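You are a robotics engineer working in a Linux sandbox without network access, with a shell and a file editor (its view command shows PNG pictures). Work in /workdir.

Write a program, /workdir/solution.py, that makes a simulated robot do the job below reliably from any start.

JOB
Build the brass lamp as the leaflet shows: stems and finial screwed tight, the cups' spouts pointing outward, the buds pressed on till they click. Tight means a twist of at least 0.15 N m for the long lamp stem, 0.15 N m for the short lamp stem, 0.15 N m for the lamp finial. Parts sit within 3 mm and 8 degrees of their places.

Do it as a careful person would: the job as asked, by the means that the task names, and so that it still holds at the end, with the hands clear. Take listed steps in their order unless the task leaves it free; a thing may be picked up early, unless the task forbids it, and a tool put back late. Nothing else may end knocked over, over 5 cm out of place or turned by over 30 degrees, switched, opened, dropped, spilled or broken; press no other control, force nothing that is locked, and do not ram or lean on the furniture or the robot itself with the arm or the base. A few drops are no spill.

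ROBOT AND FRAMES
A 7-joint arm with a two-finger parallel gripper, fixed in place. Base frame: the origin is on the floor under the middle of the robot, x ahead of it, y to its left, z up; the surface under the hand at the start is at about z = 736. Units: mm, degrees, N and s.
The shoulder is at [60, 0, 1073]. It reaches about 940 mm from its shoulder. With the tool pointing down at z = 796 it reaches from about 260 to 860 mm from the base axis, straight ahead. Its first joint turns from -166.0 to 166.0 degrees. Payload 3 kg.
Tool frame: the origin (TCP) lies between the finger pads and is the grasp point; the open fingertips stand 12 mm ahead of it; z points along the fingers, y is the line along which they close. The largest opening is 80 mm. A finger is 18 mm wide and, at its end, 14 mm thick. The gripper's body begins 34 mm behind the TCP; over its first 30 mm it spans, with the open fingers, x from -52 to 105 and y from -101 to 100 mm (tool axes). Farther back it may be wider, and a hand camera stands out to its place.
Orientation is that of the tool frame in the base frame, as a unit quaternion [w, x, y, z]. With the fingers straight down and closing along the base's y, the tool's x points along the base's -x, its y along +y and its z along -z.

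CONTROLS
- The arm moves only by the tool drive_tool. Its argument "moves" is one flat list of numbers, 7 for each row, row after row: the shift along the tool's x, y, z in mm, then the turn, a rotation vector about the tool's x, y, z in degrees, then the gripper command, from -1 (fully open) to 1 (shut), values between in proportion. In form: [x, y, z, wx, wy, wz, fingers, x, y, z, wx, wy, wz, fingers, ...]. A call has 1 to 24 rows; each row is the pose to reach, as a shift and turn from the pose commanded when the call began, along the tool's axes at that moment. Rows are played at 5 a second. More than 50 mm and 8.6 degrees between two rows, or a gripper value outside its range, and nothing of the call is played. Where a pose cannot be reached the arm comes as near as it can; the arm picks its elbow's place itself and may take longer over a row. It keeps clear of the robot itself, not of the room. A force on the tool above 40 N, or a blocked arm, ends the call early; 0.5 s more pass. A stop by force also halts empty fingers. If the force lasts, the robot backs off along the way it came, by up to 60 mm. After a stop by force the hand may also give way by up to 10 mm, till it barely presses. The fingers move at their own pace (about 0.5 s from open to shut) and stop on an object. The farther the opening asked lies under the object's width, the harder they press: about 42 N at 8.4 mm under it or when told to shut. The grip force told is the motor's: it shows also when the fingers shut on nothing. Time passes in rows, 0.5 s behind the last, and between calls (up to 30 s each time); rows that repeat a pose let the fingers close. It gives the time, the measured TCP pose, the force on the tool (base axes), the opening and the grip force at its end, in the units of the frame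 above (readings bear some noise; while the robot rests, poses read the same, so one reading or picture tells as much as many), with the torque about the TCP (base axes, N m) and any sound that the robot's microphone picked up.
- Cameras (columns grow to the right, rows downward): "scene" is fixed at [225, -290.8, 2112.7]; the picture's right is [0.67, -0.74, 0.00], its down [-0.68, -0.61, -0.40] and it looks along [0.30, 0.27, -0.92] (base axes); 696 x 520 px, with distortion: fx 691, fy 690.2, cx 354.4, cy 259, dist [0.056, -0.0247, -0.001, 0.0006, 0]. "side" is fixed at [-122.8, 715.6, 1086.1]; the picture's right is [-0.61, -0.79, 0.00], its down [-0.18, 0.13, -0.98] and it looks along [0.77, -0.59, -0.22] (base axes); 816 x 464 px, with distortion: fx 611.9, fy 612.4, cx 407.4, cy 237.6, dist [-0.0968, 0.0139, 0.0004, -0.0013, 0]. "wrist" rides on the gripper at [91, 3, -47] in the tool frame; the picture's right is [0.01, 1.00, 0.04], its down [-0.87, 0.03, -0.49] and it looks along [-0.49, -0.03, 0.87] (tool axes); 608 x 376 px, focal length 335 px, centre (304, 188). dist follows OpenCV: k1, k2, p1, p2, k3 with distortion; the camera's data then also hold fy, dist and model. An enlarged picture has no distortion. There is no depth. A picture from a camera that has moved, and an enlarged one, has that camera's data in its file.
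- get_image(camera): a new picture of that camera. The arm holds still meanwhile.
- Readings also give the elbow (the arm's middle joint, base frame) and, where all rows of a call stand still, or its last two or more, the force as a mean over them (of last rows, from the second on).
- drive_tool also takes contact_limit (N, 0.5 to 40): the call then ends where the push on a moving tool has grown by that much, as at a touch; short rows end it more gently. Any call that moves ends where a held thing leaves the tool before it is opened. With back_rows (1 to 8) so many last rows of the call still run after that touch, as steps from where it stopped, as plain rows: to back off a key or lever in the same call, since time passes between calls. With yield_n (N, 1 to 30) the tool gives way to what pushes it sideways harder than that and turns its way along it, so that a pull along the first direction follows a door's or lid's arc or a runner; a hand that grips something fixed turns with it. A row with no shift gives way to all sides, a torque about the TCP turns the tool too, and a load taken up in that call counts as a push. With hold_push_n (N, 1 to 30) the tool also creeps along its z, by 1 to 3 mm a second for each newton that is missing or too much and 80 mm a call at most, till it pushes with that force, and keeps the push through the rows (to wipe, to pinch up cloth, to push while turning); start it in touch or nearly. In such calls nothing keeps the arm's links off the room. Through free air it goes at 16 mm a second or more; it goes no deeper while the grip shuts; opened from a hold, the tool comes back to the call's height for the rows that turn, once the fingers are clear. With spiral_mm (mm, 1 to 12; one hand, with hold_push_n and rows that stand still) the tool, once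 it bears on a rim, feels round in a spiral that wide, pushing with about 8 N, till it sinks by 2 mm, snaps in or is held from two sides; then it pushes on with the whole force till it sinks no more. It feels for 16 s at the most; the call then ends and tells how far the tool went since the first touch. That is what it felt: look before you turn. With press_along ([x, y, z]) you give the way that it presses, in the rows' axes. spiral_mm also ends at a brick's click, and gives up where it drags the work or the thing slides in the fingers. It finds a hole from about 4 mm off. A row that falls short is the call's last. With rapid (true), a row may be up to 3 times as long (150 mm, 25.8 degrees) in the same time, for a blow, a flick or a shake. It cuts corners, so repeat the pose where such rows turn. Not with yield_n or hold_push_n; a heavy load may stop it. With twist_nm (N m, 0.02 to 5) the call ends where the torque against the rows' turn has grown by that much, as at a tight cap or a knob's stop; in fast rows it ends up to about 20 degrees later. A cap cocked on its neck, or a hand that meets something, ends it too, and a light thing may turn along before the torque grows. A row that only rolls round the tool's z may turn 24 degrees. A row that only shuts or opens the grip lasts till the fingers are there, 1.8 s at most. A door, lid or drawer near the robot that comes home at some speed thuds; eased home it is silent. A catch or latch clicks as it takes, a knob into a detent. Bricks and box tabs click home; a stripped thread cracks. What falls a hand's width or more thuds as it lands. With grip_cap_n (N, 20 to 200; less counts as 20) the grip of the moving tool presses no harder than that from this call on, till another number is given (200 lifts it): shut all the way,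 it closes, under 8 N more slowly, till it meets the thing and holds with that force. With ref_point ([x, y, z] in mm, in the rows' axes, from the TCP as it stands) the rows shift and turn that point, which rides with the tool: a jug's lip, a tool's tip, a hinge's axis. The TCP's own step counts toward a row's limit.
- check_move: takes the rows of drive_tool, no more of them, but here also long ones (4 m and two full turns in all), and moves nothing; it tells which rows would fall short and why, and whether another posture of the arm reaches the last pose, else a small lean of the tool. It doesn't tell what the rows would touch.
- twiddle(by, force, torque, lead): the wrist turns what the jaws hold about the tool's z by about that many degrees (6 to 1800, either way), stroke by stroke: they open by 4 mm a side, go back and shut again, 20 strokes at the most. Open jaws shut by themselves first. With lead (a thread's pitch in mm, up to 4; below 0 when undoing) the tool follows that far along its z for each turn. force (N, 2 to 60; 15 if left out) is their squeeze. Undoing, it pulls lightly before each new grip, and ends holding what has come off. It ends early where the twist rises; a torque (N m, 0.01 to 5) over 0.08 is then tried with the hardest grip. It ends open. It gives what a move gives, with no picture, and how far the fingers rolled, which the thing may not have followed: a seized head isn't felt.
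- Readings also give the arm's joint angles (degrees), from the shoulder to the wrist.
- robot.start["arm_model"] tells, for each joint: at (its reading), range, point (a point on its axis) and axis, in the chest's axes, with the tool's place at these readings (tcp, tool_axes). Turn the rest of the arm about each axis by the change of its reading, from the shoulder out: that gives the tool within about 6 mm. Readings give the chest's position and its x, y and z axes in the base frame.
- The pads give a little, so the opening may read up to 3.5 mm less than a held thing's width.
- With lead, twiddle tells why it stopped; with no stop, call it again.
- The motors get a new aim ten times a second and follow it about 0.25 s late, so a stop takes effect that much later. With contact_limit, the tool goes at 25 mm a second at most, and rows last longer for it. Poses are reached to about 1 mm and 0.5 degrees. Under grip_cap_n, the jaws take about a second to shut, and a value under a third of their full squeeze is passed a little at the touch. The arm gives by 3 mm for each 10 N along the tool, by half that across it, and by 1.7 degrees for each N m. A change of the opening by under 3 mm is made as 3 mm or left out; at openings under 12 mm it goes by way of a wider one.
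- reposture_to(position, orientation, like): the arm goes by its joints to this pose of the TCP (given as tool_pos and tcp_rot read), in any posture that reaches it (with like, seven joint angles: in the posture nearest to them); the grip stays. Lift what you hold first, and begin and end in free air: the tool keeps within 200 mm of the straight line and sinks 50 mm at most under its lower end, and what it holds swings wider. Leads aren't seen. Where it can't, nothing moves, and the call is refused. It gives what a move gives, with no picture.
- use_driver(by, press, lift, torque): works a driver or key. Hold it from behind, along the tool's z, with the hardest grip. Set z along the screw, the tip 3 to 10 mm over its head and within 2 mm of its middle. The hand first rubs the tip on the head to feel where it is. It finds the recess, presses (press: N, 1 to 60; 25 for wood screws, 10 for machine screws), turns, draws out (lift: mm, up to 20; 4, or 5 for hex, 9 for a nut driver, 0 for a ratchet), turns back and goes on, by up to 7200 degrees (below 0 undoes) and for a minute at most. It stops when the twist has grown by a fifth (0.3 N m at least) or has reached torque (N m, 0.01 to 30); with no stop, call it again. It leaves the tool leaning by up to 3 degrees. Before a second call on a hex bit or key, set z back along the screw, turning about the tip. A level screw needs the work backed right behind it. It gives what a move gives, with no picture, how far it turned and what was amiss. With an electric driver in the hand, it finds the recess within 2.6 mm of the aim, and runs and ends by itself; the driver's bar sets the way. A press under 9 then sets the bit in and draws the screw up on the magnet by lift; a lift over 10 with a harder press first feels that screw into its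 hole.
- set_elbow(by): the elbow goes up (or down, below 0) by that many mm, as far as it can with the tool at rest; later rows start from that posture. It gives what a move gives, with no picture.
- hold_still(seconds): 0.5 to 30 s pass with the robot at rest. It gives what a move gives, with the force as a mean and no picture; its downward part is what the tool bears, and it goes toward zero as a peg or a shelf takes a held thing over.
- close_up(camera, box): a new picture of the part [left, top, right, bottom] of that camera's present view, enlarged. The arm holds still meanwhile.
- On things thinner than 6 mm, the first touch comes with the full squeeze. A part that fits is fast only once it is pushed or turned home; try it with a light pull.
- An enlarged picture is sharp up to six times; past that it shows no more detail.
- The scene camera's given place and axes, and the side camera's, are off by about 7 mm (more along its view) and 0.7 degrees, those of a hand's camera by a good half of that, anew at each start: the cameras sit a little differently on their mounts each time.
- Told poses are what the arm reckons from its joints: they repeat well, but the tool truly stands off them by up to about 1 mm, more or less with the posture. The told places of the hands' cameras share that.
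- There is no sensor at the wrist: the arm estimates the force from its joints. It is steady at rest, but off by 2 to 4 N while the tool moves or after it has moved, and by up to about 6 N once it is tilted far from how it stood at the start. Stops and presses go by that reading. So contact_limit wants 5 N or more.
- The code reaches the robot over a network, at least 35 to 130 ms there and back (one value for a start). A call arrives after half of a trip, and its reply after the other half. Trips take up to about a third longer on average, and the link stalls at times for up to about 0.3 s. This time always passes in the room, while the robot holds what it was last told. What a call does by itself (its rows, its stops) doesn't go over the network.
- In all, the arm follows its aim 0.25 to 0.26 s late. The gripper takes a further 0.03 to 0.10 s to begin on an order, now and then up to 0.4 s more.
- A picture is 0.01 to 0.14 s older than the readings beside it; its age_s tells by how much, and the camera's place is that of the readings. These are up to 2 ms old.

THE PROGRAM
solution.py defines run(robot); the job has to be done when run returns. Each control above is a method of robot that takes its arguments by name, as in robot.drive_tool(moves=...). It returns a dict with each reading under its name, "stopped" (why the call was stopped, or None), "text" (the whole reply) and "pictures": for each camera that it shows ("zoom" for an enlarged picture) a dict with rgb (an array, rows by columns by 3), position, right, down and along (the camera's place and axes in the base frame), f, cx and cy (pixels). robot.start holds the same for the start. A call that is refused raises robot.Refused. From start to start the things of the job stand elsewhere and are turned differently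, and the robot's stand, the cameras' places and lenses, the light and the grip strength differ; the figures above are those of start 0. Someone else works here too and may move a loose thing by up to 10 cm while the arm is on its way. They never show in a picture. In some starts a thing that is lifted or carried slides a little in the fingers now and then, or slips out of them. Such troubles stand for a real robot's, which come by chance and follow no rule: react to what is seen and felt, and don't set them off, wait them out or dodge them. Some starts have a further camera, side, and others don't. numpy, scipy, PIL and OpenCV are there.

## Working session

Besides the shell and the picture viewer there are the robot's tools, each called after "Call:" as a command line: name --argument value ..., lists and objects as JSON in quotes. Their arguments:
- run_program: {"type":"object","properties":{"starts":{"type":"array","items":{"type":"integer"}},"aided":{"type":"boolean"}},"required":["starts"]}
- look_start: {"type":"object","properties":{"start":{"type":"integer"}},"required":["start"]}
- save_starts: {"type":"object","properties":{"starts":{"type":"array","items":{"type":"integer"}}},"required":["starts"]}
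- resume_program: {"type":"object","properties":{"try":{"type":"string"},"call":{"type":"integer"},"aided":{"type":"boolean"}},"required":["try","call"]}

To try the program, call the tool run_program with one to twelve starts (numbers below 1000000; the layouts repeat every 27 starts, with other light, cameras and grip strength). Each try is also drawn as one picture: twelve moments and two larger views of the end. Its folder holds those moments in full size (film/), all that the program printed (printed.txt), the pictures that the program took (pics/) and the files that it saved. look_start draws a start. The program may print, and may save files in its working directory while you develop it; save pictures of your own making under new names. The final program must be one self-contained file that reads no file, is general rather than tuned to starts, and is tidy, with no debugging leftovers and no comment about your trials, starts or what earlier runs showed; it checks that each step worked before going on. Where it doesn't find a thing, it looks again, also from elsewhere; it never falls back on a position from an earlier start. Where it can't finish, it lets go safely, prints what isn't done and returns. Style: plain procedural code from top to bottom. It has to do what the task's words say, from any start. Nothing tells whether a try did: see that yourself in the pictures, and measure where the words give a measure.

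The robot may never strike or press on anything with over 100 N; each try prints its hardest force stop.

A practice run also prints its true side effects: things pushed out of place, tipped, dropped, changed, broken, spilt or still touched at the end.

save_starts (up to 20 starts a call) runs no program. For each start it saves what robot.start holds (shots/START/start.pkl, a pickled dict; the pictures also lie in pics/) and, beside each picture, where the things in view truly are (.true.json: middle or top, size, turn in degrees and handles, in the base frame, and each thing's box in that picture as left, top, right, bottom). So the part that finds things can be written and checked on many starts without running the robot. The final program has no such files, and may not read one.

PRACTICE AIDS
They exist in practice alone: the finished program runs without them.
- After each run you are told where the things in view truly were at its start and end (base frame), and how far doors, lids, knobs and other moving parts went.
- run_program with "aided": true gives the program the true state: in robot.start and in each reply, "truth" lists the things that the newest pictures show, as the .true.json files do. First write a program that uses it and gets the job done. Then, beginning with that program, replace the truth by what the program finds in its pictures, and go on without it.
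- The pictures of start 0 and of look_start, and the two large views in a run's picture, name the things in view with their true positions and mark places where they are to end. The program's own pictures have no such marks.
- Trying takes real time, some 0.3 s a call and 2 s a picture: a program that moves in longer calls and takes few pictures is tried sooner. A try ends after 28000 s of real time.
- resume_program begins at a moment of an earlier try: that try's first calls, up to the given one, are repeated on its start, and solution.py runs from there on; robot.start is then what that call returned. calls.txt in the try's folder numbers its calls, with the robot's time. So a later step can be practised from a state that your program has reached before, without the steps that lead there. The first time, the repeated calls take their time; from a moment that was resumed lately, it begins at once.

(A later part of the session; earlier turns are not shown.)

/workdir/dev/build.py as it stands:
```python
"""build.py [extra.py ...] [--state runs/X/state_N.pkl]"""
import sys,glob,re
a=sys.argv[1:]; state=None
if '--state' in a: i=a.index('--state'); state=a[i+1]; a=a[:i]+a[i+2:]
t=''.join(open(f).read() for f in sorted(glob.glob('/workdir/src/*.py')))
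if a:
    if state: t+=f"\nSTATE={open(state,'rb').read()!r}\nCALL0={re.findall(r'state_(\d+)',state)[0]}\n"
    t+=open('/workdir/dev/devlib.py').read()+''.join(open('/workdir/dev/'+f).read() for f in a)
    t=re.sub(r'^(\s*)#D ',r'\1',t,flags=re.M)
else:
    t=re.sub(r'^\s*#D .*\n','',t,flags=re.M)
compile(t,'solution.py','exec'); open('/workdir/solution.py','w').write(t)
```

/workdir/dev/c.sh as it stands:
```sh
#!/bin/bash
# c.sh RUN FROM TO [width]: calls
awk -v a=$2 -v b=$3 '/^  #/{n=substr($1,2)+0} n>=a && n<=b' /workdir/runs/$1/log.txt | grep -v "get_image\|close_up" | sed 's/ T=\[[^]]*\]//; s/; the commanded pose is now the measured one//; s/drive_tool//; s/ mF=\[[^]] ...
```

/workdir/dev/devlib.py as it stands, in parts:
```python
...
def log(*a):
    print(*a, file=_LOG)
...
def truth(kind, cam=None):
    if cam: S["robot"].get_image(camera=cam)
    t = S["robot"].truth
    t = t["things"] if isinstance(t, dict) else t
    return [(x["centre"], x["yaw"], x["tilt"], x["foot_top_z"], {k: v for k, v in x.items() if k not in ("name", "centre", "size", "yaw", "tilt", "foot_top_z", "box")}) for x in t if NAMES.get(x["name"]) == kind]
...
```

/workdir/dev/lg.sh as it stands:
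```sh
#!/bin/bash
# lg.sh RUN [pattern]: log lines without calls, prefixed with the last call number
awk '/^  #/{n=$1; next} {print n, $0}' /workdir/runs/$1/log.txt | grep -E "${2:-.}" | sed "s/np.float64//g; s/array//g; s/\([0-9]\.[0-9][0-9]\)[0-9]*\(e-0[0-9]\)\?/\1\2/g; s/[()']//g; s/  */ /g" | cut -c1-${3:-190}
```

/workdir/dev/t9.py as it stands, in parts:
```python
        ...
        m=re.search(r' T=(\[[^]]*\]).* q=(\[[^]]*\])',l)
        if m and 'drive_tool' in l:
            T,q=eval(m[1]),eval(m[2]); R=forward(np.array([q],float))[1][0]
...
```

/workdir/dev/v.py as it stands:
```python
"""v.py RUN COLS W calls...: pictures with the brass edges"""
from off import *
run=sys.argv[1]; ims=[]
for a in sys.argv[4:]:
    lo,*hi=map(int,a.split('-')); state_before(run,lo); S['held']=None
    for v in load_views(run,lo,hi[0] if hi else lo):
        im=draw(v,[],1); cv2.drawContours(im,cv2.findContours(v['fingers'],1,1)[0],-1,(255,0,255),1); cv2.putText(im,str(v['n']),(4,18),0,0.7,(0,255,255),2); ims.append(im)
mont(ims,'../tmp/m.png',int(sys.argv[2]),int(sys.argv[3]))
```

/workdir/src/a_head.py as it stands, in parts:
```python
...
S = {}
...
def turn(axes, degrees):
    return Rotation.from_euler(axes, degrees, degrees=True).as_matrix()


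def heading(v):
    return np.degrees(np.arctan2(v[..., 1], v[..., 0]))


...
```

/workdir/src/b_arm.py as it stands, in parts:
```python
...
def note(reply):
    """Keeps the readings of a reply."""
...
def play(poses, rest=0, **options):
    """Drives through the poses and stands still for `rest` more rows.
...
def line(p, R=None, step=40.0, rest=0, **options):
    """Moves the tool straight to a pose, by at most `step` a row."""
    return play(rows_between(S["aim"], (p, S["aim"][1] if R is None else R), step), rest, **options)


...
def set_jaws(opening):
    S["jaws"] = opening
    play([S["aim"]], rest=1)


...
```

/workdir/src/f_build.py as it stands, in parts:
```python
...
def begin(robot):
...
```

View /workdir/tmp/m.png

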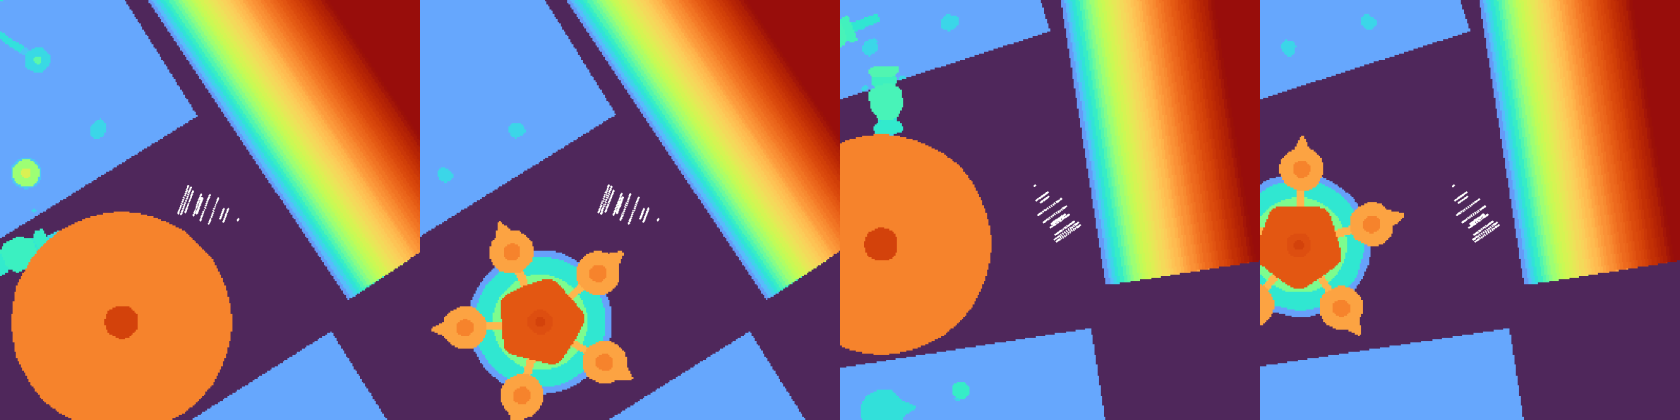

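```bash
cd /workdir && cat > dev/x6.py <<'EOF'

def run(robot):
    begin(robot); r = S["robot"]; S["held"] = None
    def yaws(tag):
        a = truth("long stem", "side"); b = truth("foot"); log("NOTE", tag, a and a[0][:2], b and b[0][:2], a and a[0][4])
    yaws("start")
    for k in range(3):
        reply = note(r.twiddle(by=1800, lead=1.25)); S["jaws"] = S["opening"]
        if reply["stopped"]: break
    yaws("seated")
    for t in (0.1, 0.15, 0.2):
        reply = note(r.twiddle(by=60, lead=1.25, torque=t)); S["jaws"] = S["opening"]; yaws(f"twiddle {t}")
    line(S["aim"][0], turn("z", 60) @ S["aim"][1]); set_jaws(0)
    for push in (0, 12, 25):
        for k in range(7):
            p, R = S["aim"]
            reply = play([(p, R), (p, R @ turn("z", 1.5)), (p, R @ turn("z", 3))], rest=1, **({"hold_push_n": push} if push else {"twist_nm": 3}))
            yaws(f"push {push} T {reply['wrist_torque'][2]} hand {heading(S['R'][:, 0]):.1f} {S['heard']}")
EOF
ls runs/015_start107/*.pkl | head -30 | tr '\n' ' '; ls runs/015_start107/pics/000*; python3 dev/build.py x6.py --state runs/015_start107/state_215.pkl
```

```text
runs/015_start107/state_1004.pkl runs/015_start107/state_1030.pkl runs/015_start107/state_1055.pkl runs/015_start107/state_1081.pkl runs/015_start107/state_1106.pkl runs/015_start107/state_1131.pkl runs/015_start107/state_1157.pkl runs/015_start107/state_1182.pkl runs/015_start107/state_1207.pkl runs/015_start107/state_1233.pkl runs/015_start107/state_124.pkl runs/015_start107/state_1258.pkl runs/015_start107/state_1284.pkl runs/015_start107/state_1309.pkl runs/015_start107/state_186.pkl runs/015_start107/state_215.pkl runs/015_start107/state_240.pkl runs/015_start107/state_247.pkl runs/015_start107/state_270.pkl runs/015_start107/state_276.pkl runs/015_start107/state_301.pkl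 runs/015_start107/state_324.pkl runs/015_start107/state_346.pkl runs/015_start107/state_352.pkl runs/015_start107/state_412.pkl runs/015_start107/state_433.pkl runs/015_start107/state_454.pkl runs/015_start107/state_475.pkl runs/015_start107/state_497.pkl runs/015_start107/state_522.pkl runs/015_start107/pics/000_scene.json
runs/015_start107/pics/000_scene.png
runs/015_start107/pics/000_side.json
runs/015_start107/pics/000_side.png
runs/015_start107/pics/000_wrist.json
runs/015_start107/pics/000_wrist.png
```

Call:
resume_program --try "015_start107" --call 236 --aided true

```text
start 107: the program ran to its end; ended at 535 s after 54 calls; force stops 0; side effects: lamp lower is still touched; picture: runs/016_start107/film.png
truly, at the start (base frame, mm): lamp foot middle [529.0, 114.0, 766.0], turned 22.0 degrees; round drip dish middle [745.0, -10.0, 748.0], turned 101.0 degrees; five-armed lamp branch middle [544.0, 428.0, 755.0], turned 157.0 degrees; five-lipped oil bowl middle [791.0, -162.0, 749.0], turned 116.0 degrees; spouted oil cup middle [394.0, -60.0, 740.0], turned 86.0 degrees; spouted oil cup middle [646.0, -262.0, 740.0], turned 106.0 degrees; spouted oil cup middle [540.0, -313.0, 740.0], turned 154.0 degrees; spouted oil cup middle [600.0, -73.0, 748.0], turned 59.0 degrees; spouted oil cup middle [633.0, -142.0, 748.0], turned 4.0 degrees; long lamp stem middle [457.0, 249.0, 752.0], turned -31.0 degrees; short lamp stem middle [581.0, 295.0, 752.0], turned 177.0 degrees; lamp finial middle [705.0, 140.0, 746.0], turned 104.0 degrees; lamp bud middle [666.0, 6.0, 751.0], turned 101.0 degrees; lamp bud middle [565.0, 21.0, 748.0], turned 115.0 degrees; lamp bud middle [538.0, -31.0, 748.0], turned 28.0 degrees; lamp bud middle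 [711.0, -186.0, 748.0], turned -94.0 degrees
truly, at the end (base frame, mm): lamp foot middle [528.0, 114.0, 766.0], turned 0.0 degrees; round drip dish middle [528.0, 114.0, 780.0], turned 64.0 degrees; five-armed lamp branch middle [544.0, 428.0, 755.0], turned 157.0 degrees; five-lipped oil bowl middle [791.0, -162.0, 749.0], turned 116.0 degrees; spouted oil cup middle [394.0, -60.0, 740.0], turned 86.0 degrees; spouted oil cup middle [646.0, -262.0, 740.0], turned 106.0 degrees; spouted oil cup middle [540.0, -313.0, 740.0], turned 154.0 degrees; spouted oil cup middle [600.0, -73.0, 748.0], turned 59.0 degrees; spouted oil cup middle [633.0, -142.0, 748.0], turned 4.0 degrees; long lamp stem middle [528.0, 114.0, 833.0], turned 175.0 degrees; short lamp stem middle [581.0, 295.0, 752.0], turned 177.0 degrees; lamp finial middle [705.0, 140.0, 746.0], turned 104.0 degrees; lamp bud middle [666.0, 6.0, 751.0], turned 101.0 degrees; lamp bud middle [478.0, -195.0, 743.0], turned -82.0 degrees; lamp bud middle [470.0, -180.0, 740.0], turned 124.0 degrees; lamp bud middle [710.0, -186.0, 748.0], turned -167.0 degrees
```

```bash
cd /workdir && grep -E "NOTE|twiddle" runs/016_start107/log.txt | sed -E 's/ p=.* T=/ T=/; s/ op=.* q=\[[^]]*\]//' | cut -c1-200
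```

```text
NOTE start ([529.0, 114.0, 838.0], -142.0) ([529.0, 114.0, 766.0], 22.0) {}
  #217 twiddle by=1800 lead=1.25 -> t=403.1 T=[0.24,0.27,0.13] fingers rolled=1010.0 strokes=7
  #218 twiddle by=1800 lead=1.25 -> stopped=it turns too hard,or the strokes slip,at about 0.57 N m t=464.5 T=[-0.05,0.3,0.09] fingers rolled=475.0 strokes=7
NOTE seated ([528.0, 115.0, 833.0], -164.0) ([528.0, 115.0, 766.0], 13.0) {}
  #220 twiddle by=60 lead=1.25 torque=0.1 -> stopped=the twist at the wrist rose to the torque asked for t=476.0 T=[0.15,0.19,0.13] fingers rolled=0.0 strokes=2
NOTE twiddle 0.1 ([528.0, 115.0, 833.0], -164.0) ([528.0, 115.0, 766.0], 13.0) {}
  #222 twiddle by=60 lead=1.25 torque=0.15 -> stopped=the twist at the wrist rose to the torque asked for t=487.5 T=[0.27,0.2,0.22] fingers rolled=1.0 strokes=2
NOTE twiddle 0.15 ([528.0, 115.0, 833.0], -165.0) ([528.0, 115.0, 766.0], 12.0) {}
  #224 twiddle by=60 lead=1.25 torque=0.2 -> stopped=the twist at the wrist rose to the torque asked for t=499.1 T=[0.23,0.19,0.19] fingers rolled=2.0 strokes=2
NOTE twiddle 0.2 ([527.0, 115.0, 833.0], -166.0) ([527.0, 115.0, 766.0], 11.0) {}
NOTE push 0 T 0.45 hand 27.2  ([528.0, 114.0, 833.0], -167.0) ([528.0, 114.0, 766.0], 11.0) {}
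NOTE push 0 T 0.21 hand 24.2  ([528.0, 114.0, 833.0], -169.0) ([528.0, 114.0, 766.0], 10.0) {}
NOTE push 0 T 0.21 hand 21.1  ([528.0, 114.0, 833.0], -172.0) ([528.0, 114.0, 766.0], 9.0) {}
NOTE push 0 T 0.24 hand 17.9  ([528.0, 114.0, 833.0], -174.0) ([528.0, 114.0, 766.0], 7.0) {}
NOTE push 0 T 0.52 hand 15.2  ([528.0, 114.0, 833.0], -177.0) ([528.0, 114.0, 766.0], 4.0) {}
NOTE push 0 T 0.46 hand 12.0  ([527.0, 114.0, 833.0], -179.0) ([527.0, 114.0, 766.0], 2.0) {}
NOTE push 0 T 0.49 hand 8.9  ([528.0, 114.0, 833.0], 178.0) ([528.0, 114.0, 766.0], 0.0) {}
NOTE push 12 T 0.54 hand 6.4  ([528.0, 114.0, 833.0], 178.0) ([528.0, 114.0, 766.0], 0.0) {}
NOTE push 12 T 0.33 hand 3.3  ([528.0, 114.0, 833.0], 178.0) ([528.0, 114.0, 766.0], 0.0) {}
NOTE push 12 T 0.39 hand 0.5  ([528.0, 114.0, 833.0], 178.0) ([528.0, 114.0, 766.0], 0.0) {}
NOTE push 12 T 0.24 hand -2.8  ([528.0, 114.0, 833.0], 178.0) ([528.0, 114.0, 766.0], 0.0) {}
NOTE push 12 T 0.09 hand -6.2  ([528.0, 114.0, 833.0], 178.0) ([528.0, 114.0, 766.0], 0.0) {}
NOTE push 12 T 0.15 hand -9.3  ([528.0, 114.0, 833.0], 178.0) ([528.0, 114.0, 766.0], 0.0) {}
NOTE push 12 T -0.02 hand -12.6  ([528.0, 114.0, 833.0], 178.0) ([528.0, 114.0, 766.0], 0.0) {}
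NOTE push 25 T 0.08 hand -15.2  ([528.0, 114.0, 833.0], 178.0) ([528.0, 114.0, 766.0], 0.0) {}
NOTE push 25 T 0.26 hand -17.9  ([528.0, 114.0, 833.0], 178.0) ([528.0, 114.0, 766.0], 0.0) {}
NOTE push 25 T 0.67 hand -20.6  ([528.0, 114.0, 833.0], 178.0) ([528.0, 114.0, 766.0], 0.0) {}
NOTE push 25 T 0.84 hand -23.5  ([528.0, 114.0, 833.0], 176.0) ([528.0, 114.0, 766.0], 0.0) {}
NOTE push 25 T 0.7 hand -26.5  ([528.0, 114.0, 833.0], 175.0) ([528.0, 114.0, 766.0], 0.0) {}
NOTE push 25 T 0.71 hand -29.5  ([528.0, 114.0, 833.0], 175.0) ([528.0, 114.0, 766.0], 0.0) {}
NOTE push 25 T 0.64 hand -32.6  ([528.0, 114.0, 833.0], 175.0) ([528.0, 114.0, 766.0], 0.0) {}
```

```bash
cd /workdir && grep -E "drive_tool" runs/016_start107/log.txt | sed -E 's/ to=.*-> / /; s/ q=\[[^]]*\]//; s/ mF=\[[^]]*\]//; s/drive_tool//' | cut -c1-170 | tail -17; for n in 100 101 102 103 104 105 106 107; do grep -m1 -E "op=2[01]\.[0-9] gf" runs/015_start$n/log.txt | grep -oE "gf=[0-9.]+" | tr '\n' ' '; dev/lg.sh 015_start$n "SCREW" 30 | tr '\n' ' '; grep -c "hold_push_n=18" runs/015_start$n/log.txt; done
```

```text
  #236  twist_nm=3 n=4 t=510.1 p=[528.4,113.8,849.9] F=[0.6,-0.8,-0.2] T=[0.28,0.31,0.52] op=24.9 gf=40.2
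  #238  twist_nm=3 n=4 t=511.6 p=[528.3,114.0,849.9] F=[1.0,-1.2,-1.3] T=[0.27,0.37,0.46] op=25.1 gf=39.4
  #240  twist_nm=3 n=4 t=513.2 p=[528.7,114.1,849.9] F=[2.2,-0.2,-1.2] T=[0.13,0.41,0.49] op=25.1 gf=39.9
  #242  hold_push_n=12 n=4 t=514.7 p=[529.1,113.9,849.7] F=[-2.7,-1.0,12.2] T=[-0.02,0.34,0.54] op=25.1 gf=40.4
  #244  hold_push_n=12 n=4 t=516.2 p=[529.7,114.0,849.4] F=[-1.3,-1.8,13.8] T=[-0.15,0.34,0.33] op=25.3 gf=40.2
  #246  hold_push_n=12 n=4 t=517.7 p=[529.8,113.8,849.3] F=[1.0,-2.3,9.7] T=[0.05,0.1,0.39] op=25.3 gf=40.3
  #248  hold_push_n=12 n=4 t=519.2 p=[530.0,113.7,849.1] F=[1.1,-0.2,9.8] T=[-0.06,0.08,0.24] op=25.3 gf=39.8
  #250  hold_push_n=12 n=4 t=520.7 p=[530.0,113.4,848.8] F=[0.6,-0.7,11.9] T=[0.05,0.15,0.09] op=25.2 gf=39.8
  #252  hold_push_n=12 n=4 t=522.3 p=[530.0,113.3,848.5] F=[1.8,-2.1,9.9] T=[0.28,0.22,0.15] op=24.9 gf=39.5
  #254  hold_push_n=12 n=4 t=523.8 p=[530.1,113.1,848.3] F=[-1.0,-2.6,10.4] T=[0.18,0.21,-0.02] op=24.6 gf=40.0
  #256  hold_push_n=25 n=4 t=525.3 p=[530.4,113.1,847.8] F=[-5.6,-2.5,24.5] T=[-0.15,0.24,0.08] op=24.6 gf=40.2
  #258  hold_push_n=25 n=4 t=526.8 p=[530.8,112.9,847.8] F=[-2.7,-3.6,25.2] T=[-0.02,0.27,0.26] op=24.6 gf=40.2
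  #260  hold_push_n=25 n=4 t=528.3 p=[531.0,112.2,847.7] F=[-2.8,-3.8,25.0] T=[-0.23,0.21,0.67] op=24.6 gf=40.7
  #262  hold_push_n=25 n=4 t=529.8 p=[531.1,111.9,847.7] F=[-0.9,-5.7,26.4] T=[-0.07,0.15,0.84] op=24.6 gf=39.6
  #264  hold_push_n=25 n=4 t=531.4 p=[531.6,111.8,847.8] F=[1.0,-6.2,23.3] T=[-0.09,0.21,0.7] op=24.6 gf=39.7
  #266  hold_push_n=25 n=4 t=532.9 p=[532.0,111.4,847.9] F=[0.9,-8.9,24.6] T=[-0.08,0.23,0.71] op=25.1 gf=39.5
  #268  hold_push_n=25 n=4 t=534.4 p=[532.2,110.9,847.8] F=[-0.3,-9.6,25.0] T=[-0.21,0.11,0.64] op=25.1 gf=39.9
gf=36.2 0
gf=30.9 #307 SCREW 1030.0 852.6 None #308 SCREW 1445.0 851.0 the tw #364 SCREW 1030.0 911.6 None #365 SCREW 1444.0 910.6 the tw #912 SCREW 1010.0 960.9 None #913 SCREW 1900.0 957.7 None #914 SCREW 2186.0 956.6 the tw 0
gf=39.0 #194 SCREW 1030.0 857.1 None #195 SCREW 1444.0 856.4 the tw #249 SCREW 1000.0 917.4 None #250 SCREW 1466.0 915.4 the tw 0
gf=34.6 #203 SCREW 1030.0 860.2 None #204 SCREW 1466.0 859.6 the tw #261 SCREW 1030.0 920.8 None #262 SCREW 1444.0 920.9 the tw 0
gf=35.9 #236 SCREW 1030.0 865.8 None #237 SCREW 1445.0 864.7 the tw #295 SCREW 1030.0 925.3 None #296 SCREW 1444.0 923.9 the tw #851 SCREW 1010.0 974.1 None #852 SCREW 1900.0 971.6 None #853 SCREW 2186.0 970.9 the tw 0
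gf=23.2 #252 SCREW 1040.0 866.8 None #253 SCREW 1429.0 865.9 the tw #340 SCREW 1000.0 926.2 None #341 SCREW 1466.0 925.2 the tw #843 SCREW 1000.0 973.7 None #844 SCREW 2080.0 969.2 None #845 SCREW 2280.0 969.3 the tw 0
gf=37.3 #223 SCREW 1040.0 869.3 None #224 SCREW 1504.0 866.9 the tw #304 SCREW 1040.0 929.4 None #305 SCREW 1455.0 928.5 the tw 0
gf=39.1 #237 SCREW 1010.0 851.3 None #238 SCREW 1719.0 848.9 None #239 SCREW 1919.0 848.8 the tw #344 SCREW 990.0 910.3 None #345 SCREW 1456.0 908.3 the tw 0
```

```bash
cd /workdir && dev/c.sh 015_start101 220 224 230; cd dev; python3 v.py 015_start101 3 560 220 268 819
```

```text
PICK long stem [357.68 520.79 757.54] tilt 91 score 0.92 {'p': array([325.96, 515.47, 765.37]), 'width': 29.6, 'regrasps': 1, 'cost': 101.15933430627791, 'jaws': 41.6} 50.118859570077575
  #221  n=2 to=[-1.1,-1.1,9.2,0.0,0.8,0.0,-0.0] -> t=279.6 p=[287.4,512.6,797.5] F=[-1.8,-0.4,4.0] op=41.2 gf=0.2 q=[67,31,8,123,-88,50,-46]
  #222  contact_limit=7 n=11 to=[0.1,-0.2,50.1,0.0,-0.0,-0.0,-0.0] -> stopped=stopped in row 11: TOUCH the tool got t=282.6 p=[323.5,515.8,768.2] F=[-0.5,0.4,2.4] op=41.2 gf=0.2 q=[65,37,6,118,-92,48,-45]
MISHAP the fingers met something on their way to the long stem ['pick_up']
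  #223  n=2 to=[0.0,0.0,0.0,0.0,0.0,0.0,-0.2] -> t=283.5 p=[323.5,515.8,768.1] F=[-0.5,0.3,2.3] op=47.2 gf=0.1 q=[65,37,6,118,-92,48,-45]
  #224  contact_limit=7 n=14 to=[7.4,1.7,-66.4,0.0,0.0,0.0,-0.2] -> t=286.8 p=[277.0,512.2,815.8] F=[1.5,-0.3,2.4] op=47.2 gf=0.0 q=[67,28,9,125,-86,51,-47]
```

View /workdir/tmp/m.png

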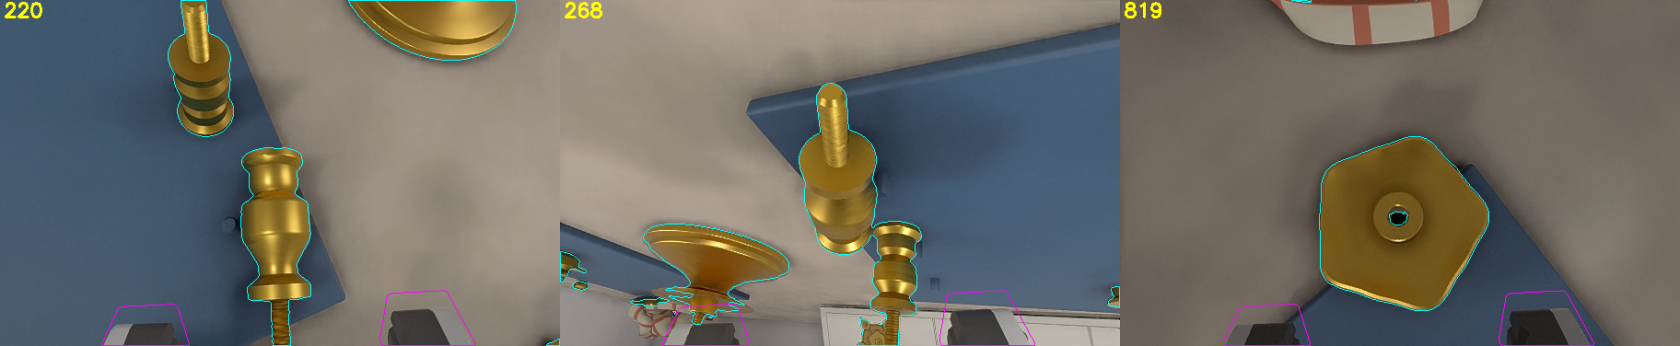

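```bash
cd /workdir; wc -l src/*; ls dev; cat src/a_head.py
```

```text
  168 src/a_head.py
  270 src/b_arm.py
  208 src/c_see.py
  402 src/d_find.py
  247 src/e_plan.py
  371 src/f_build.py
 1666 total
base.py
build.py
c.sh
devlib.py
e1.py
e2.py
e3.py
ed.py
fixes.pkl
kin.py
lg.sh
mont.py
none.py
off.py
seq.py
shapefit.py
t1.py
t2.py
t3.py
t4.py
t5.py
t6.py
t7.py
t8.py
t9.py
v.py
vis0.py
x0.py
x1.py
x2.py
x3.py
x4.py
x5.py
x6.py
"""Builds the brass lamp of the leaflet with one arm and its hand camera.

Lengths are in mm. A pose is a position and a rotation matrix in the base frame.
A part's own frame has its origin in the middle of its underside and z along its axis.
"""
from itertools import compress, product

import cv2
import numpy as np
from scipy.ndimage import distance_transform_edt
from scipy.sparse.csgraph import connected_components
from scipy.spatial.transform import Rotation

UP = np.array([0.0, 0.0, 1.0])
MAT_HEIGHT = 8
PIN_CIRCLE = 72.0

STEPS = ["dish", "long stem", "branch", "short stem"] + 5 * ["cup"] + 5 * ["bud"] + ["bowl", "finial"]
THREADED = ("long stem", "short stem", "finial")
FLAT = ("dish", "branch", "bowl")
# Heights over the table: of each part's seat, and of the tip of the stud or pin that it goes on.
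SEATS = {"dish": (40, 66), "long stem": (55, 66), "branch": (115, 146), "short stem": (135, 146),
         "cup": (125.8, 145.3), "bud": (136.8, 145.3), "bowl": (180, 207), "finial": (196, 207)}
# The turn after which a part looks the same again; the others are round.
PERIODS = {"branch": 72, "bowl": 72, "cup": 360}
# How many attempts may pass without a part being mounted; a mishap counts as three.
PATIENCE = 36

# What is known of the robot and the table at present.
S = {}


# ---------------------------------------------------------------- geometry

def unit(v):
    return v / np.linalg.norm(v, axis=-1, keepdims=True)


def turn(axes, degrees):
    return Rotation.from_euler(axes, degrees, degrees=True).as_matrix()


def heading(v):
    return np.degrees(np.arctan2(v[..., 1], v[..., 0]))


def toward(degrees):
    return turn("z", degrees)[:, 0]


def wrap(degrees, period=360.0):
    return (degrees + period / 2) % period - period / 2


def apart(a, b):
    """The distance between points, as seen from above."""
    return np.linalg.norm((a - b)[..., :2], axis=-1)


def thinned(points, spacing):
    """Those of the points that keep a distance from all that were kept before them."""
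    kept = []
    for point in points:
        if not kept or apart(np.array(kept), point).min() > spacing:
            kept.append(point)
    return kept


def angle_between(A, B):
    return np.degrees(Rotation.from_matrix(np.swapaxes(A, -1, -2) @ B).magnitude())


def tilt_of(R):
    return np.degrees(np.arccos(np.clip(R[2, 2], -1, 1)))


def hand_down(yaw, lean=0.0):
    """Fingers down and the camera side toward yaw; a positive lean raises the camera side."""
    return turn("ZXY", [yaw, 180, lean])


def between(start, end, share):
    spin = Rotation.from_matrix(start[1].T @ end[1]).as_rotvec()
    return start[0] + share * (end[0] - start[0]), start[1] @ Rotation.from_rotvec(share * spin).as_matrix()


def placed(points, p, R):
    """Points of a frame as they lie with that frame at one pose, or at each of many."""
    return points @ np.swapaxes(R, -1, -2) + p[..., None, :]


def box(xs, ys, zs):
    return np.array([[x, y, z] for z in zs for y in ys for x in xs], float)


def disc(radius):
    return cv2.getStructuringElement(cv2.MORPH_ELLIPSE, (2 * radius + 1, 2 * radius + 1))


def ring(radius, z, count=40, x=0.0):
    a = np.arange(count) * 2 * np.pi / count
    return np.column_stack([x + radius * np.cos(a), radius * np.sin(a), np.full(count, float(z))])


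def lathe(*runs, count=40, x=0.0):
    """Convex pieces of a turned shape, each from a run of (radius, height) pairs."""
    return [np.vstack([ring(r, z, count, x) for r, z in run]) for run in runs]


def five_fold(pieces):
    return [piece @ turn("z", 72 * k).T for k in range(5) for piece in pieces]


def make_shapes():
    """The outer shape of each kind of part, as convex pieces."""
    socket = lathe([(13.9, 0), (13.9, 2.8), (10.9, 6)], [(10.9, 6), (10.9, 14.2), (8, 16.7)])
    a = np.radians(np.arange(-36, 37, 4))
    r = 37.8 + 2.9 * np.cos(5 * a) + 0.9 * np.cos(10 * a) - 0.2 * np.cos(15 * a)
    lip = np.vstack([np.column_stack([r * np.cos(a), r * np.sin(a), np.full(len(a), 8.7)]), ring(11, 0, 10)])
    spout = np.array([[x, side * y, z] for x, y in ((17, 8.1), (30.8, 1.1)) for side in (1, -1) for z in (11.2, 14)])
    arm = lathe([(6.6, 0), (6.6, 9.4)], [(11.4, 9.4), (11.4, 10.8)], [(2.9, 10.8), (2.9, 28.8), (1.6, 30.3)],
                count=24, x=PIN_CIRCLE)
    bends = [ring(2.9, x, 8)[:, ::-1] + z * UP for x, z in ((11, 3.6), (28.7, 3.6), (41.2, 9.8), (53, 3.6), (66, 3.6))]
    arm += [np.vstack(pair) for pair in zip(bends, bends[1:])]
    return {
        "foot": lathe([(66.8, 2.5), (67.4, 5.7), (61, 7)], [(61, 7), (59, 13.5), (48, 18.5), (23, 26)],
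                      [(23, 26), (16, 33)], [(16, 33.5), (18.5, 36.5), (8, 40)], [(3.7, 40), (3.7, 65), (2.7, 66)],
                      count=72),
        "dish": lathe([(11, 0), (44.45, 6)], [(11, 0), (11, 15)], count=64),
        "long stem": socket + lathe([(8.5, 17), (14.8, 22.3), (14.8, 35.8), (8, 47)], [(8, 47), (8, 51)],
                                    [(8, 51), (12.85, 55), (12.85, 60.2)], [(3.75, 60), (3.75, 90.1), (2.75, 91.1)]),
        "branch": lathe([(12.1, 0.3), (12.1, 20)]) + five_fold(arm),
        "short stem": socket + lathe([(7.8, 16.8), (11.8, 22.3), (11.8, 32.2), (7.8, 36.8)],
                                     [(7.8, 36.8), (11.95, 41.7), (11.95, 45.2)], [(3.8, 45), (3.8, 71), (2.8, 72)]),
        "cup": lathe([(12, 0), (19.93, 6.8), (19.93, 14.4)]) + [spout],
        "bud": lathe([(6.75, 0), (7.4, 12.8), (2, 21.1)]),
        "bowl": five_fold([lip]) + lathe([(11, 0), (11, 16)]),
        "finial": socket + lathe([(7.9, 16.1), (13.3, 22.1), (13.3, 30.7), (5, 39.2)],
                                 [(5, 39.2), (6.9, 43.1), (0.8, 55.4)]),
    }


SHAPES = make_shapes()


def moved(part, p, R):
    """A part that is given in a frame, as it lies with that frame at a pose."""
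    return dict(part, p=p + R @ part["p"], R=R @ part["R"])


def on_lamp(place):
    return moved(place, S["lamp"]["p"], S["lamp"]["R"])


def in_hand():
    return moved(S["held"], S["p"], S["R"])


def pieces_of(part):
    return [placed(piece, part["p"], part["R"]) for piece in SHAPES[part["kind"]]]


def points_of(part):
    return np.vstack(pieces_of(part))


def middle_of(part):
    return part["p"] + part["R"][:, 2] * np.vstack(SHAPES[part["kind"]])[:, 2].max() / 2
```

```bash
cd /workdir; cat src/b_*.py
```

```text
# ---------------------------------------------------------------- the arm's model

def learn_arm(start):
    model = start["arm_model"]
    arm = {key: np.array(model[key], float) for key in ("at", "range", "point", "axis", "tcp")}
    arm["axis"] = unit(arm["axis"])
    arm["tool"] = Rotation.from_matrix(np.array(model["tool_axes"]).T).as_matrix()
    arm["chest"] = np.array(start["chest position"], float)
    S["arm"] = arm
    S["shoulder"] = arm["chest"] + arm["point"][0]


def bearing(p):
    return heading(p[..., :2] - S["shoulder"][:2])


def reach_of(p):
    return apart(p, S["shoulder"])


def forward(q):
    """Tool poses, joint places and joint axes for rows of joint angles."""
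    arm = S["arm"]
    R = np.tile(np.eye(3), (len(q), 1, 1))
    t = np.tile(arm["chest"], (len(q), 1))
    places, axes = [], []
    for j in range(7):
        places.append(R @ arm["point"][j] + t)
        axes.append(R @ arm["axis"][j])
        R = R @ Rotation.from_rotvec(np.outer(q[:, j] - arm["at"][j], arm["axis"][j]), degrees=True).as_matrix()
        t = places[-1] - R @ arm["point"][j]
    return R @ arm["tcp"] + t, R @ arm["tool"], np.stack(places, 1), np.stack(axes, 1)


def inverse(P, R, near=None):
    """Elbow-up joint angles for tool poses, and whether each is reached with the joints off their stops."""
    P, R = np.reshape(P, (-1, 3)), np.reshape(R, (-1, 3, 3))
    low = np.maximum(S["arm"]["range"][:, 0] + [8, 8, 8, 27, 8, 8, 16], [-360, -360, -25, -360, -100, -360, -360])
    high = np.minimum(S["arm"]["range"][:, 1] - [8, 8, 8, 10, 8, 8, 16], [360, 360, 25, 360, 100, 360, 360])
    q = np.tile([0.0, 30, 0, 100, 0, 45, 0], (len(P), 1))
    q[:, 0] = heading(P - 207 * R[:, :, 2] - S["shoulder"])
    yaw = np.degrees(np.arctan2(R[:, 1, 0] + R[:, 0, 1], R[:, 0, 0] - R[:, 1, 1]))
    middle = (low[6] + high[6]) / 2
    q[:, 6] = middle + wrap(q[:, 0] - yaw + 180 - middle)
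    if near is not None:
        q[:] = near
    for _ in range(40):
        q = np.clip(q, low, high)
        p, r, places, axes = forward(q)
        error = np.hstack([(P - p) / 300, Rotation.from_matrix(R @ r.transpose(0, 2, 1)).as_rotvec()])
        if np.abs(error).max() < 2e-4:
            break
        Jt = np.concatenate([np.cross(axes, p[:, None] - places) / 300, axes], 2)
        step = (Jt @ np.linalg.solve(Jt.transpose(0, 2, 1) @ Jt + 2e-3 * np.eye(6), error[..., None]))[..., 0]
        q = q + np.degrees(step) / np.maximum(1, np.abs(step).max(1, keepdims=True) / 0.3)
    return np.clip(q, low, high), np.linalg.norm(error, axis=1) < 2e-3


def finger_blocks(opening, shut_to=None):
    """The fingers in the tool frame, with the room they sweep as they shut to a width."""
    h = opening / 2
    inner = h if shut_to is None else shut_to / 2
    one = [box((-9, 9), (inner, h + 14), (12, -7)),
           np.vstack([box((-9, 9), (inner + 7, h + 14), (-5,)), box((-11, 11), (inner + 12, h + 26), (-20,))]),
           box((-11, 11), (inner + 12, h + 26), (-20, -34))]
    return one + [block * [1, -1, 1] for block in one]


def skin(blocks, spacing):
    """Points all over the faces of some eight-cornered blocks."""
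    points = []
    for block in blocks:
        corners = block.reshape(2, 2, 2, 3)
        shares = [np.linspace(0, 1, int(np.linalg.norm(np.diff(corners, axis=k), axis=-1).max() / spacing) + 2)
                  for k in range(3)]
        grid = np.einsum("ai,bj,ck,abcd->ijkd", *[np.array([1 - s, s]) for s in shares], corners)
        outside = np.ones(grid.shape[:3], bool)
        outside[1:-1, 1:-1, 1:-1] = False
        points.append(grid[outside])
    return np.vstack(points)


# The gripper's body, its plug, the camera and the camera's bracket, in the tool frame.
HAND = skin([np.vstack([box((-22, 22), (-102, 102), (-34,)), box((-32, 32), (-102, 102), (-98,))]),
             box((-53, -29), (-22, 22), (-45, -81)),
             np.array([[x, y, z] for y in (-14, 17) for x, z in ((75, -64), (98, -47), (89, -82), (112, -67))], float),
             np.vstack([box((30,), (-10, 13), (-90, -105)), box((80,), (-10, 13), (-66, -80))])], 10)


def wrist_points(q):
    """Points on the underside of the wrist and the forearm, for rows of joint angles."""
    p, R, places, axes = forward(q)
    centres = [p - back * R[:, :, 2] for back in (145, 200, 245)]
    centres += [places[:, 5] - back * axes[:, 4] + aside * axes[:, 5]
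                for back, aside in ((0, 0), (0, 80), (90, 20), (90, 70), (180, 0), (180, 45), (270, 0))]
    ball = np.vstack([ring(44, -30, 12), ring(24, -52, 7), [[0, 0, -57]]])
    return (np.stack(centres, 1)[:, :, None] + ball).reshape(len(q), -1, 3)


# ---------------------------------------------------------------- the map of heights over the table

CELL = 1.5
GRID = 1400
WALL = 255
CROWN = 112
PEG_TOP = 19


def cells(points):
    return (points[..., :2] - S["shoulder"][:2]) / CELL + GRID / 2


def at_cells(grid, points):
    index = np.clip(cells(points) + 0.5, 0, GRID - 1).astype(np.int32)
    return grid[index[..., 1], index[..., 0]]


def cell_places(mask):
    flat = (np.argwhere(mask)[:, ::-1] - GRID / 2) * CELL + S["shoulder"][:2]
    return np.column_stack([flat, np.full(len(flat), S["table"])])


def blank():
    return np.zeros((GRID, GRID), np.uint8)


def distance_to(mask):
    return CELL * cv2.distanceTransform((mask == 0).astype(np.uint8), cv2.DIST_L2, 5)


def stamped(pieces):
    """A map that holds, under each convex piece, the height of its top."""
    heights = blank()
    for piece in sorted(pieces, key=lambda piece: piece[:, 2].max()):
        top = int(np.clip(np.ceil(piece[:, 2].max() - S["table"]), 1, WALL))
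        cv2.fillConvexPoly(heights, cv2.convexHull(np.round(cells(piece)).astype(np.int32)), top)
    return heights


def draw_map(without=None, finished=False):
    """Maps what the hand has to keep off. The lamp's crown has a layer of its own, as there is room beneath it."""
    pieces = [piece for part in S["parts"] if part is not without for piece in pieces_of(part)]
    crown = []
    if S["lamp"]:
        lamp = pieces_of(S["lamp"])
        if finished:
            lamp += [S["lamp"]["p"] + piece for piece in lathe([(45, 55)], [(15, 0), (15, 207)], [(104, 158)])]
        for piece in lamp:
            (crown if piece[:, 2].min() > S["table"] + CROWN else pieces).append(piece)
    pegs = np.minimum(cv2.dilate(S["pegs"], disc(1)), S["floor"]) * PEG_TOP
    S["map"] = {0: (np.maximum.reduce([S["floor"], pegs, S["leaflets"], stamped(pieces)]), stamped(crown))}


def headroom(points, gap, beneath=False):
    """How far each set of points stays above everything that lies within `gap` beside them."""
    if gap not in S["map"]:
        S["map"][gap] = [cv2.dilate(layer, disc(round(gap / CELL))) for layer in S["map"][0]]
    low, crown = S["map"][gap]
    z = points[..., 2] - S["table"]
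    top = np.maximum(at_cells(low, points), at_cells(crown, points) * ((z > CROWN - gap) | (not beneath)))
    return np.where(top == WALL, -1, z - top).min(-1)


def hand_fits(P, R, fingers, gap=1.5, beneath=False):
    """Whether fingers and hand have room at tool poses, and stay over what has been looked at."""
    body = placed(HAND, P, R)
    return ((headroom(placed(fingers, P, R), gap, beneath) > 0.8) & (headroom(body, 2 * gap + 4.5, beneath) > 4.5)
            & ~at_cells(S["unseen"], body).any(-1))


def arm_fits(P, R):
    """Joint angles for tool poses, and whether the arm gets there with its wrist clear."""
    q, reached = inverse(P, R)
    return q, reached & (headroom(wrist_points(q), 21) > 10)


# ---------------------------------------------------------------- moving

def note(reply):
    """Keeps the readings of a reply."""
    w, x, y, z = reply["tcp_rot"]
    S["p"] = np.array(reply["tool_pos"], float)
    S["R"] = Rotation.from_quat([x, y, z, w]).as_matrix()
    S["aim"] = (S["p"], S["R"])
    S["q"] = np.array(reply["joint angles"], float)
    S["opening"] = reply["opening"]
    S["heard"] += str(reply.get("heard") or "")
    return reply


def play(poses, rest=0, **options):
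    """Drives through the poses and stands still for `rest` more rows.

    Rows count from the commanded pose, which isn't told: S["aim"] follows it, corrected by the readings.
    """
    poses = list(poses) + [poses[-1]] * rest
    fingers = np.clip(1 - S["jaws"] / 40, -1, 1)
    for first in range(0, len(poses), 24):
        p0, R0 = S["aim"]
        rows = []
        for p, R in poses[first:first + 24]:
            rows += [*(R0.T @ (p - p0)), *Rotation.from_matrix(R0.T @ R).as_rotvec(degrees=True), fingers]
        reply = note(S["robot"].drive_tool(moves=[float(v) for v in rows], **options))
        if S["held"] and S["opening"] < 8:
            raise RuntimeError(f"the {S['held']['kind']} left the fingers")
        if reply["stopped"] and not options:
            raise RuntimeError(f"a move was cut short: {reply['stopped']}")
        if reply["stopped"]:
            break
        if np.linalg.norm(S["p"] - p) < 4 and angle_between(S["R"], R) < 2 and "hold_push_n" not in options:
            S["aim"] = between((p, R), (S["p"], S["R"]), 0.35 if np.linalg.norm(p - p0) > 2 else 0)
    return reply


def rows_between(start, end, step=40.0):
    count = int(max(np.linalg.norm(end[0] - start[0]) / step, angle_between(start[1], end[1]) / 7.5)) + 1
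    return [between(start, end, (k + 1) / count) for k in range(count)]


def line(p, R=None, step=40.0, rest=0, **options):
    """Moves the tool straight to a pose, by at most `step` a row."""
    return play(rows_between(S["aim"], (p, S["aim"][1] if R is None else R), step), rest, **options)


def feel_to(p, R=None, step=5.0):
    """Moves straight and slowly, and tells whether a touch ended the move."""
    return bool(line(p, R, step, contact_limit=7)["stopped"])


def set_jaws(opening):
    S["jaws"] = opening
    play([S["aim"]], rest=1)


def route(p, R, z):
    """Rows that go up to a height, across as the joints would and down to a pose; None if that way isn't free."""
    p0, R0 = S["aim"]
    first = inverse(np.append(p0[:2], max(p0[2], z)), R0, S["q"])[0]
    last = inverse(np.append(p[:2], max(p[2], z)), R)[0]
    q = first + np.linspace(0, 1, 800)[:, None] * (last - first)
    P, Q = forward(q)[:2]
    steps = np.maximum(np.linalg.norm(np.diff(P, axis=0), axis=1) / 45, angle_between(Q[:-1], Q[1:]) / 7.5)
    rows = np.append(0, np.cumsum(steps))
    stops = np.searchsorted(rows, np.linspace(0, rows[-1], 2 * int(rows[-1]) + 3))
    body = [HAND, skin(finger_blocks(max(S["jaws"], S["opening"])), 10)]
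    if S["held"]:
        body.append(points_of(S["held"])[::3])
    if (headroom(placed(np.vstack(body), P[stops], Q[stops]), 21).min() < 18
            or headroom(wrist_points(q[stops]), 21).min() < 20):
        return None
    across = [(P[i], Q[i]) for i in stops[::2]]
    return rows_between((p0, R0), across[0]) + across + across[-1:] + rows_between(across[-1], (p, R))


def travel(p, R):
    """Goes to a pose by the lowest free way."""
    for height in (0, 80, 130, 190, 250, 300, 350):
        poses = route(p, R, S["table"] + height)
        if poses:
            break
    else:
        raise RuntimeError("the hand finds no free way")
    play(poses)
    if abs(S["q"][2]) > 25:
        note(S["robot"].set_elbow(by=300))
        line(p, R)
    if np.linalg.norm(S["p"] - p) > 5 or angle_between(S["R"], R) > 3:
        raise RuntimeError("the arm fell short of a pose")
```

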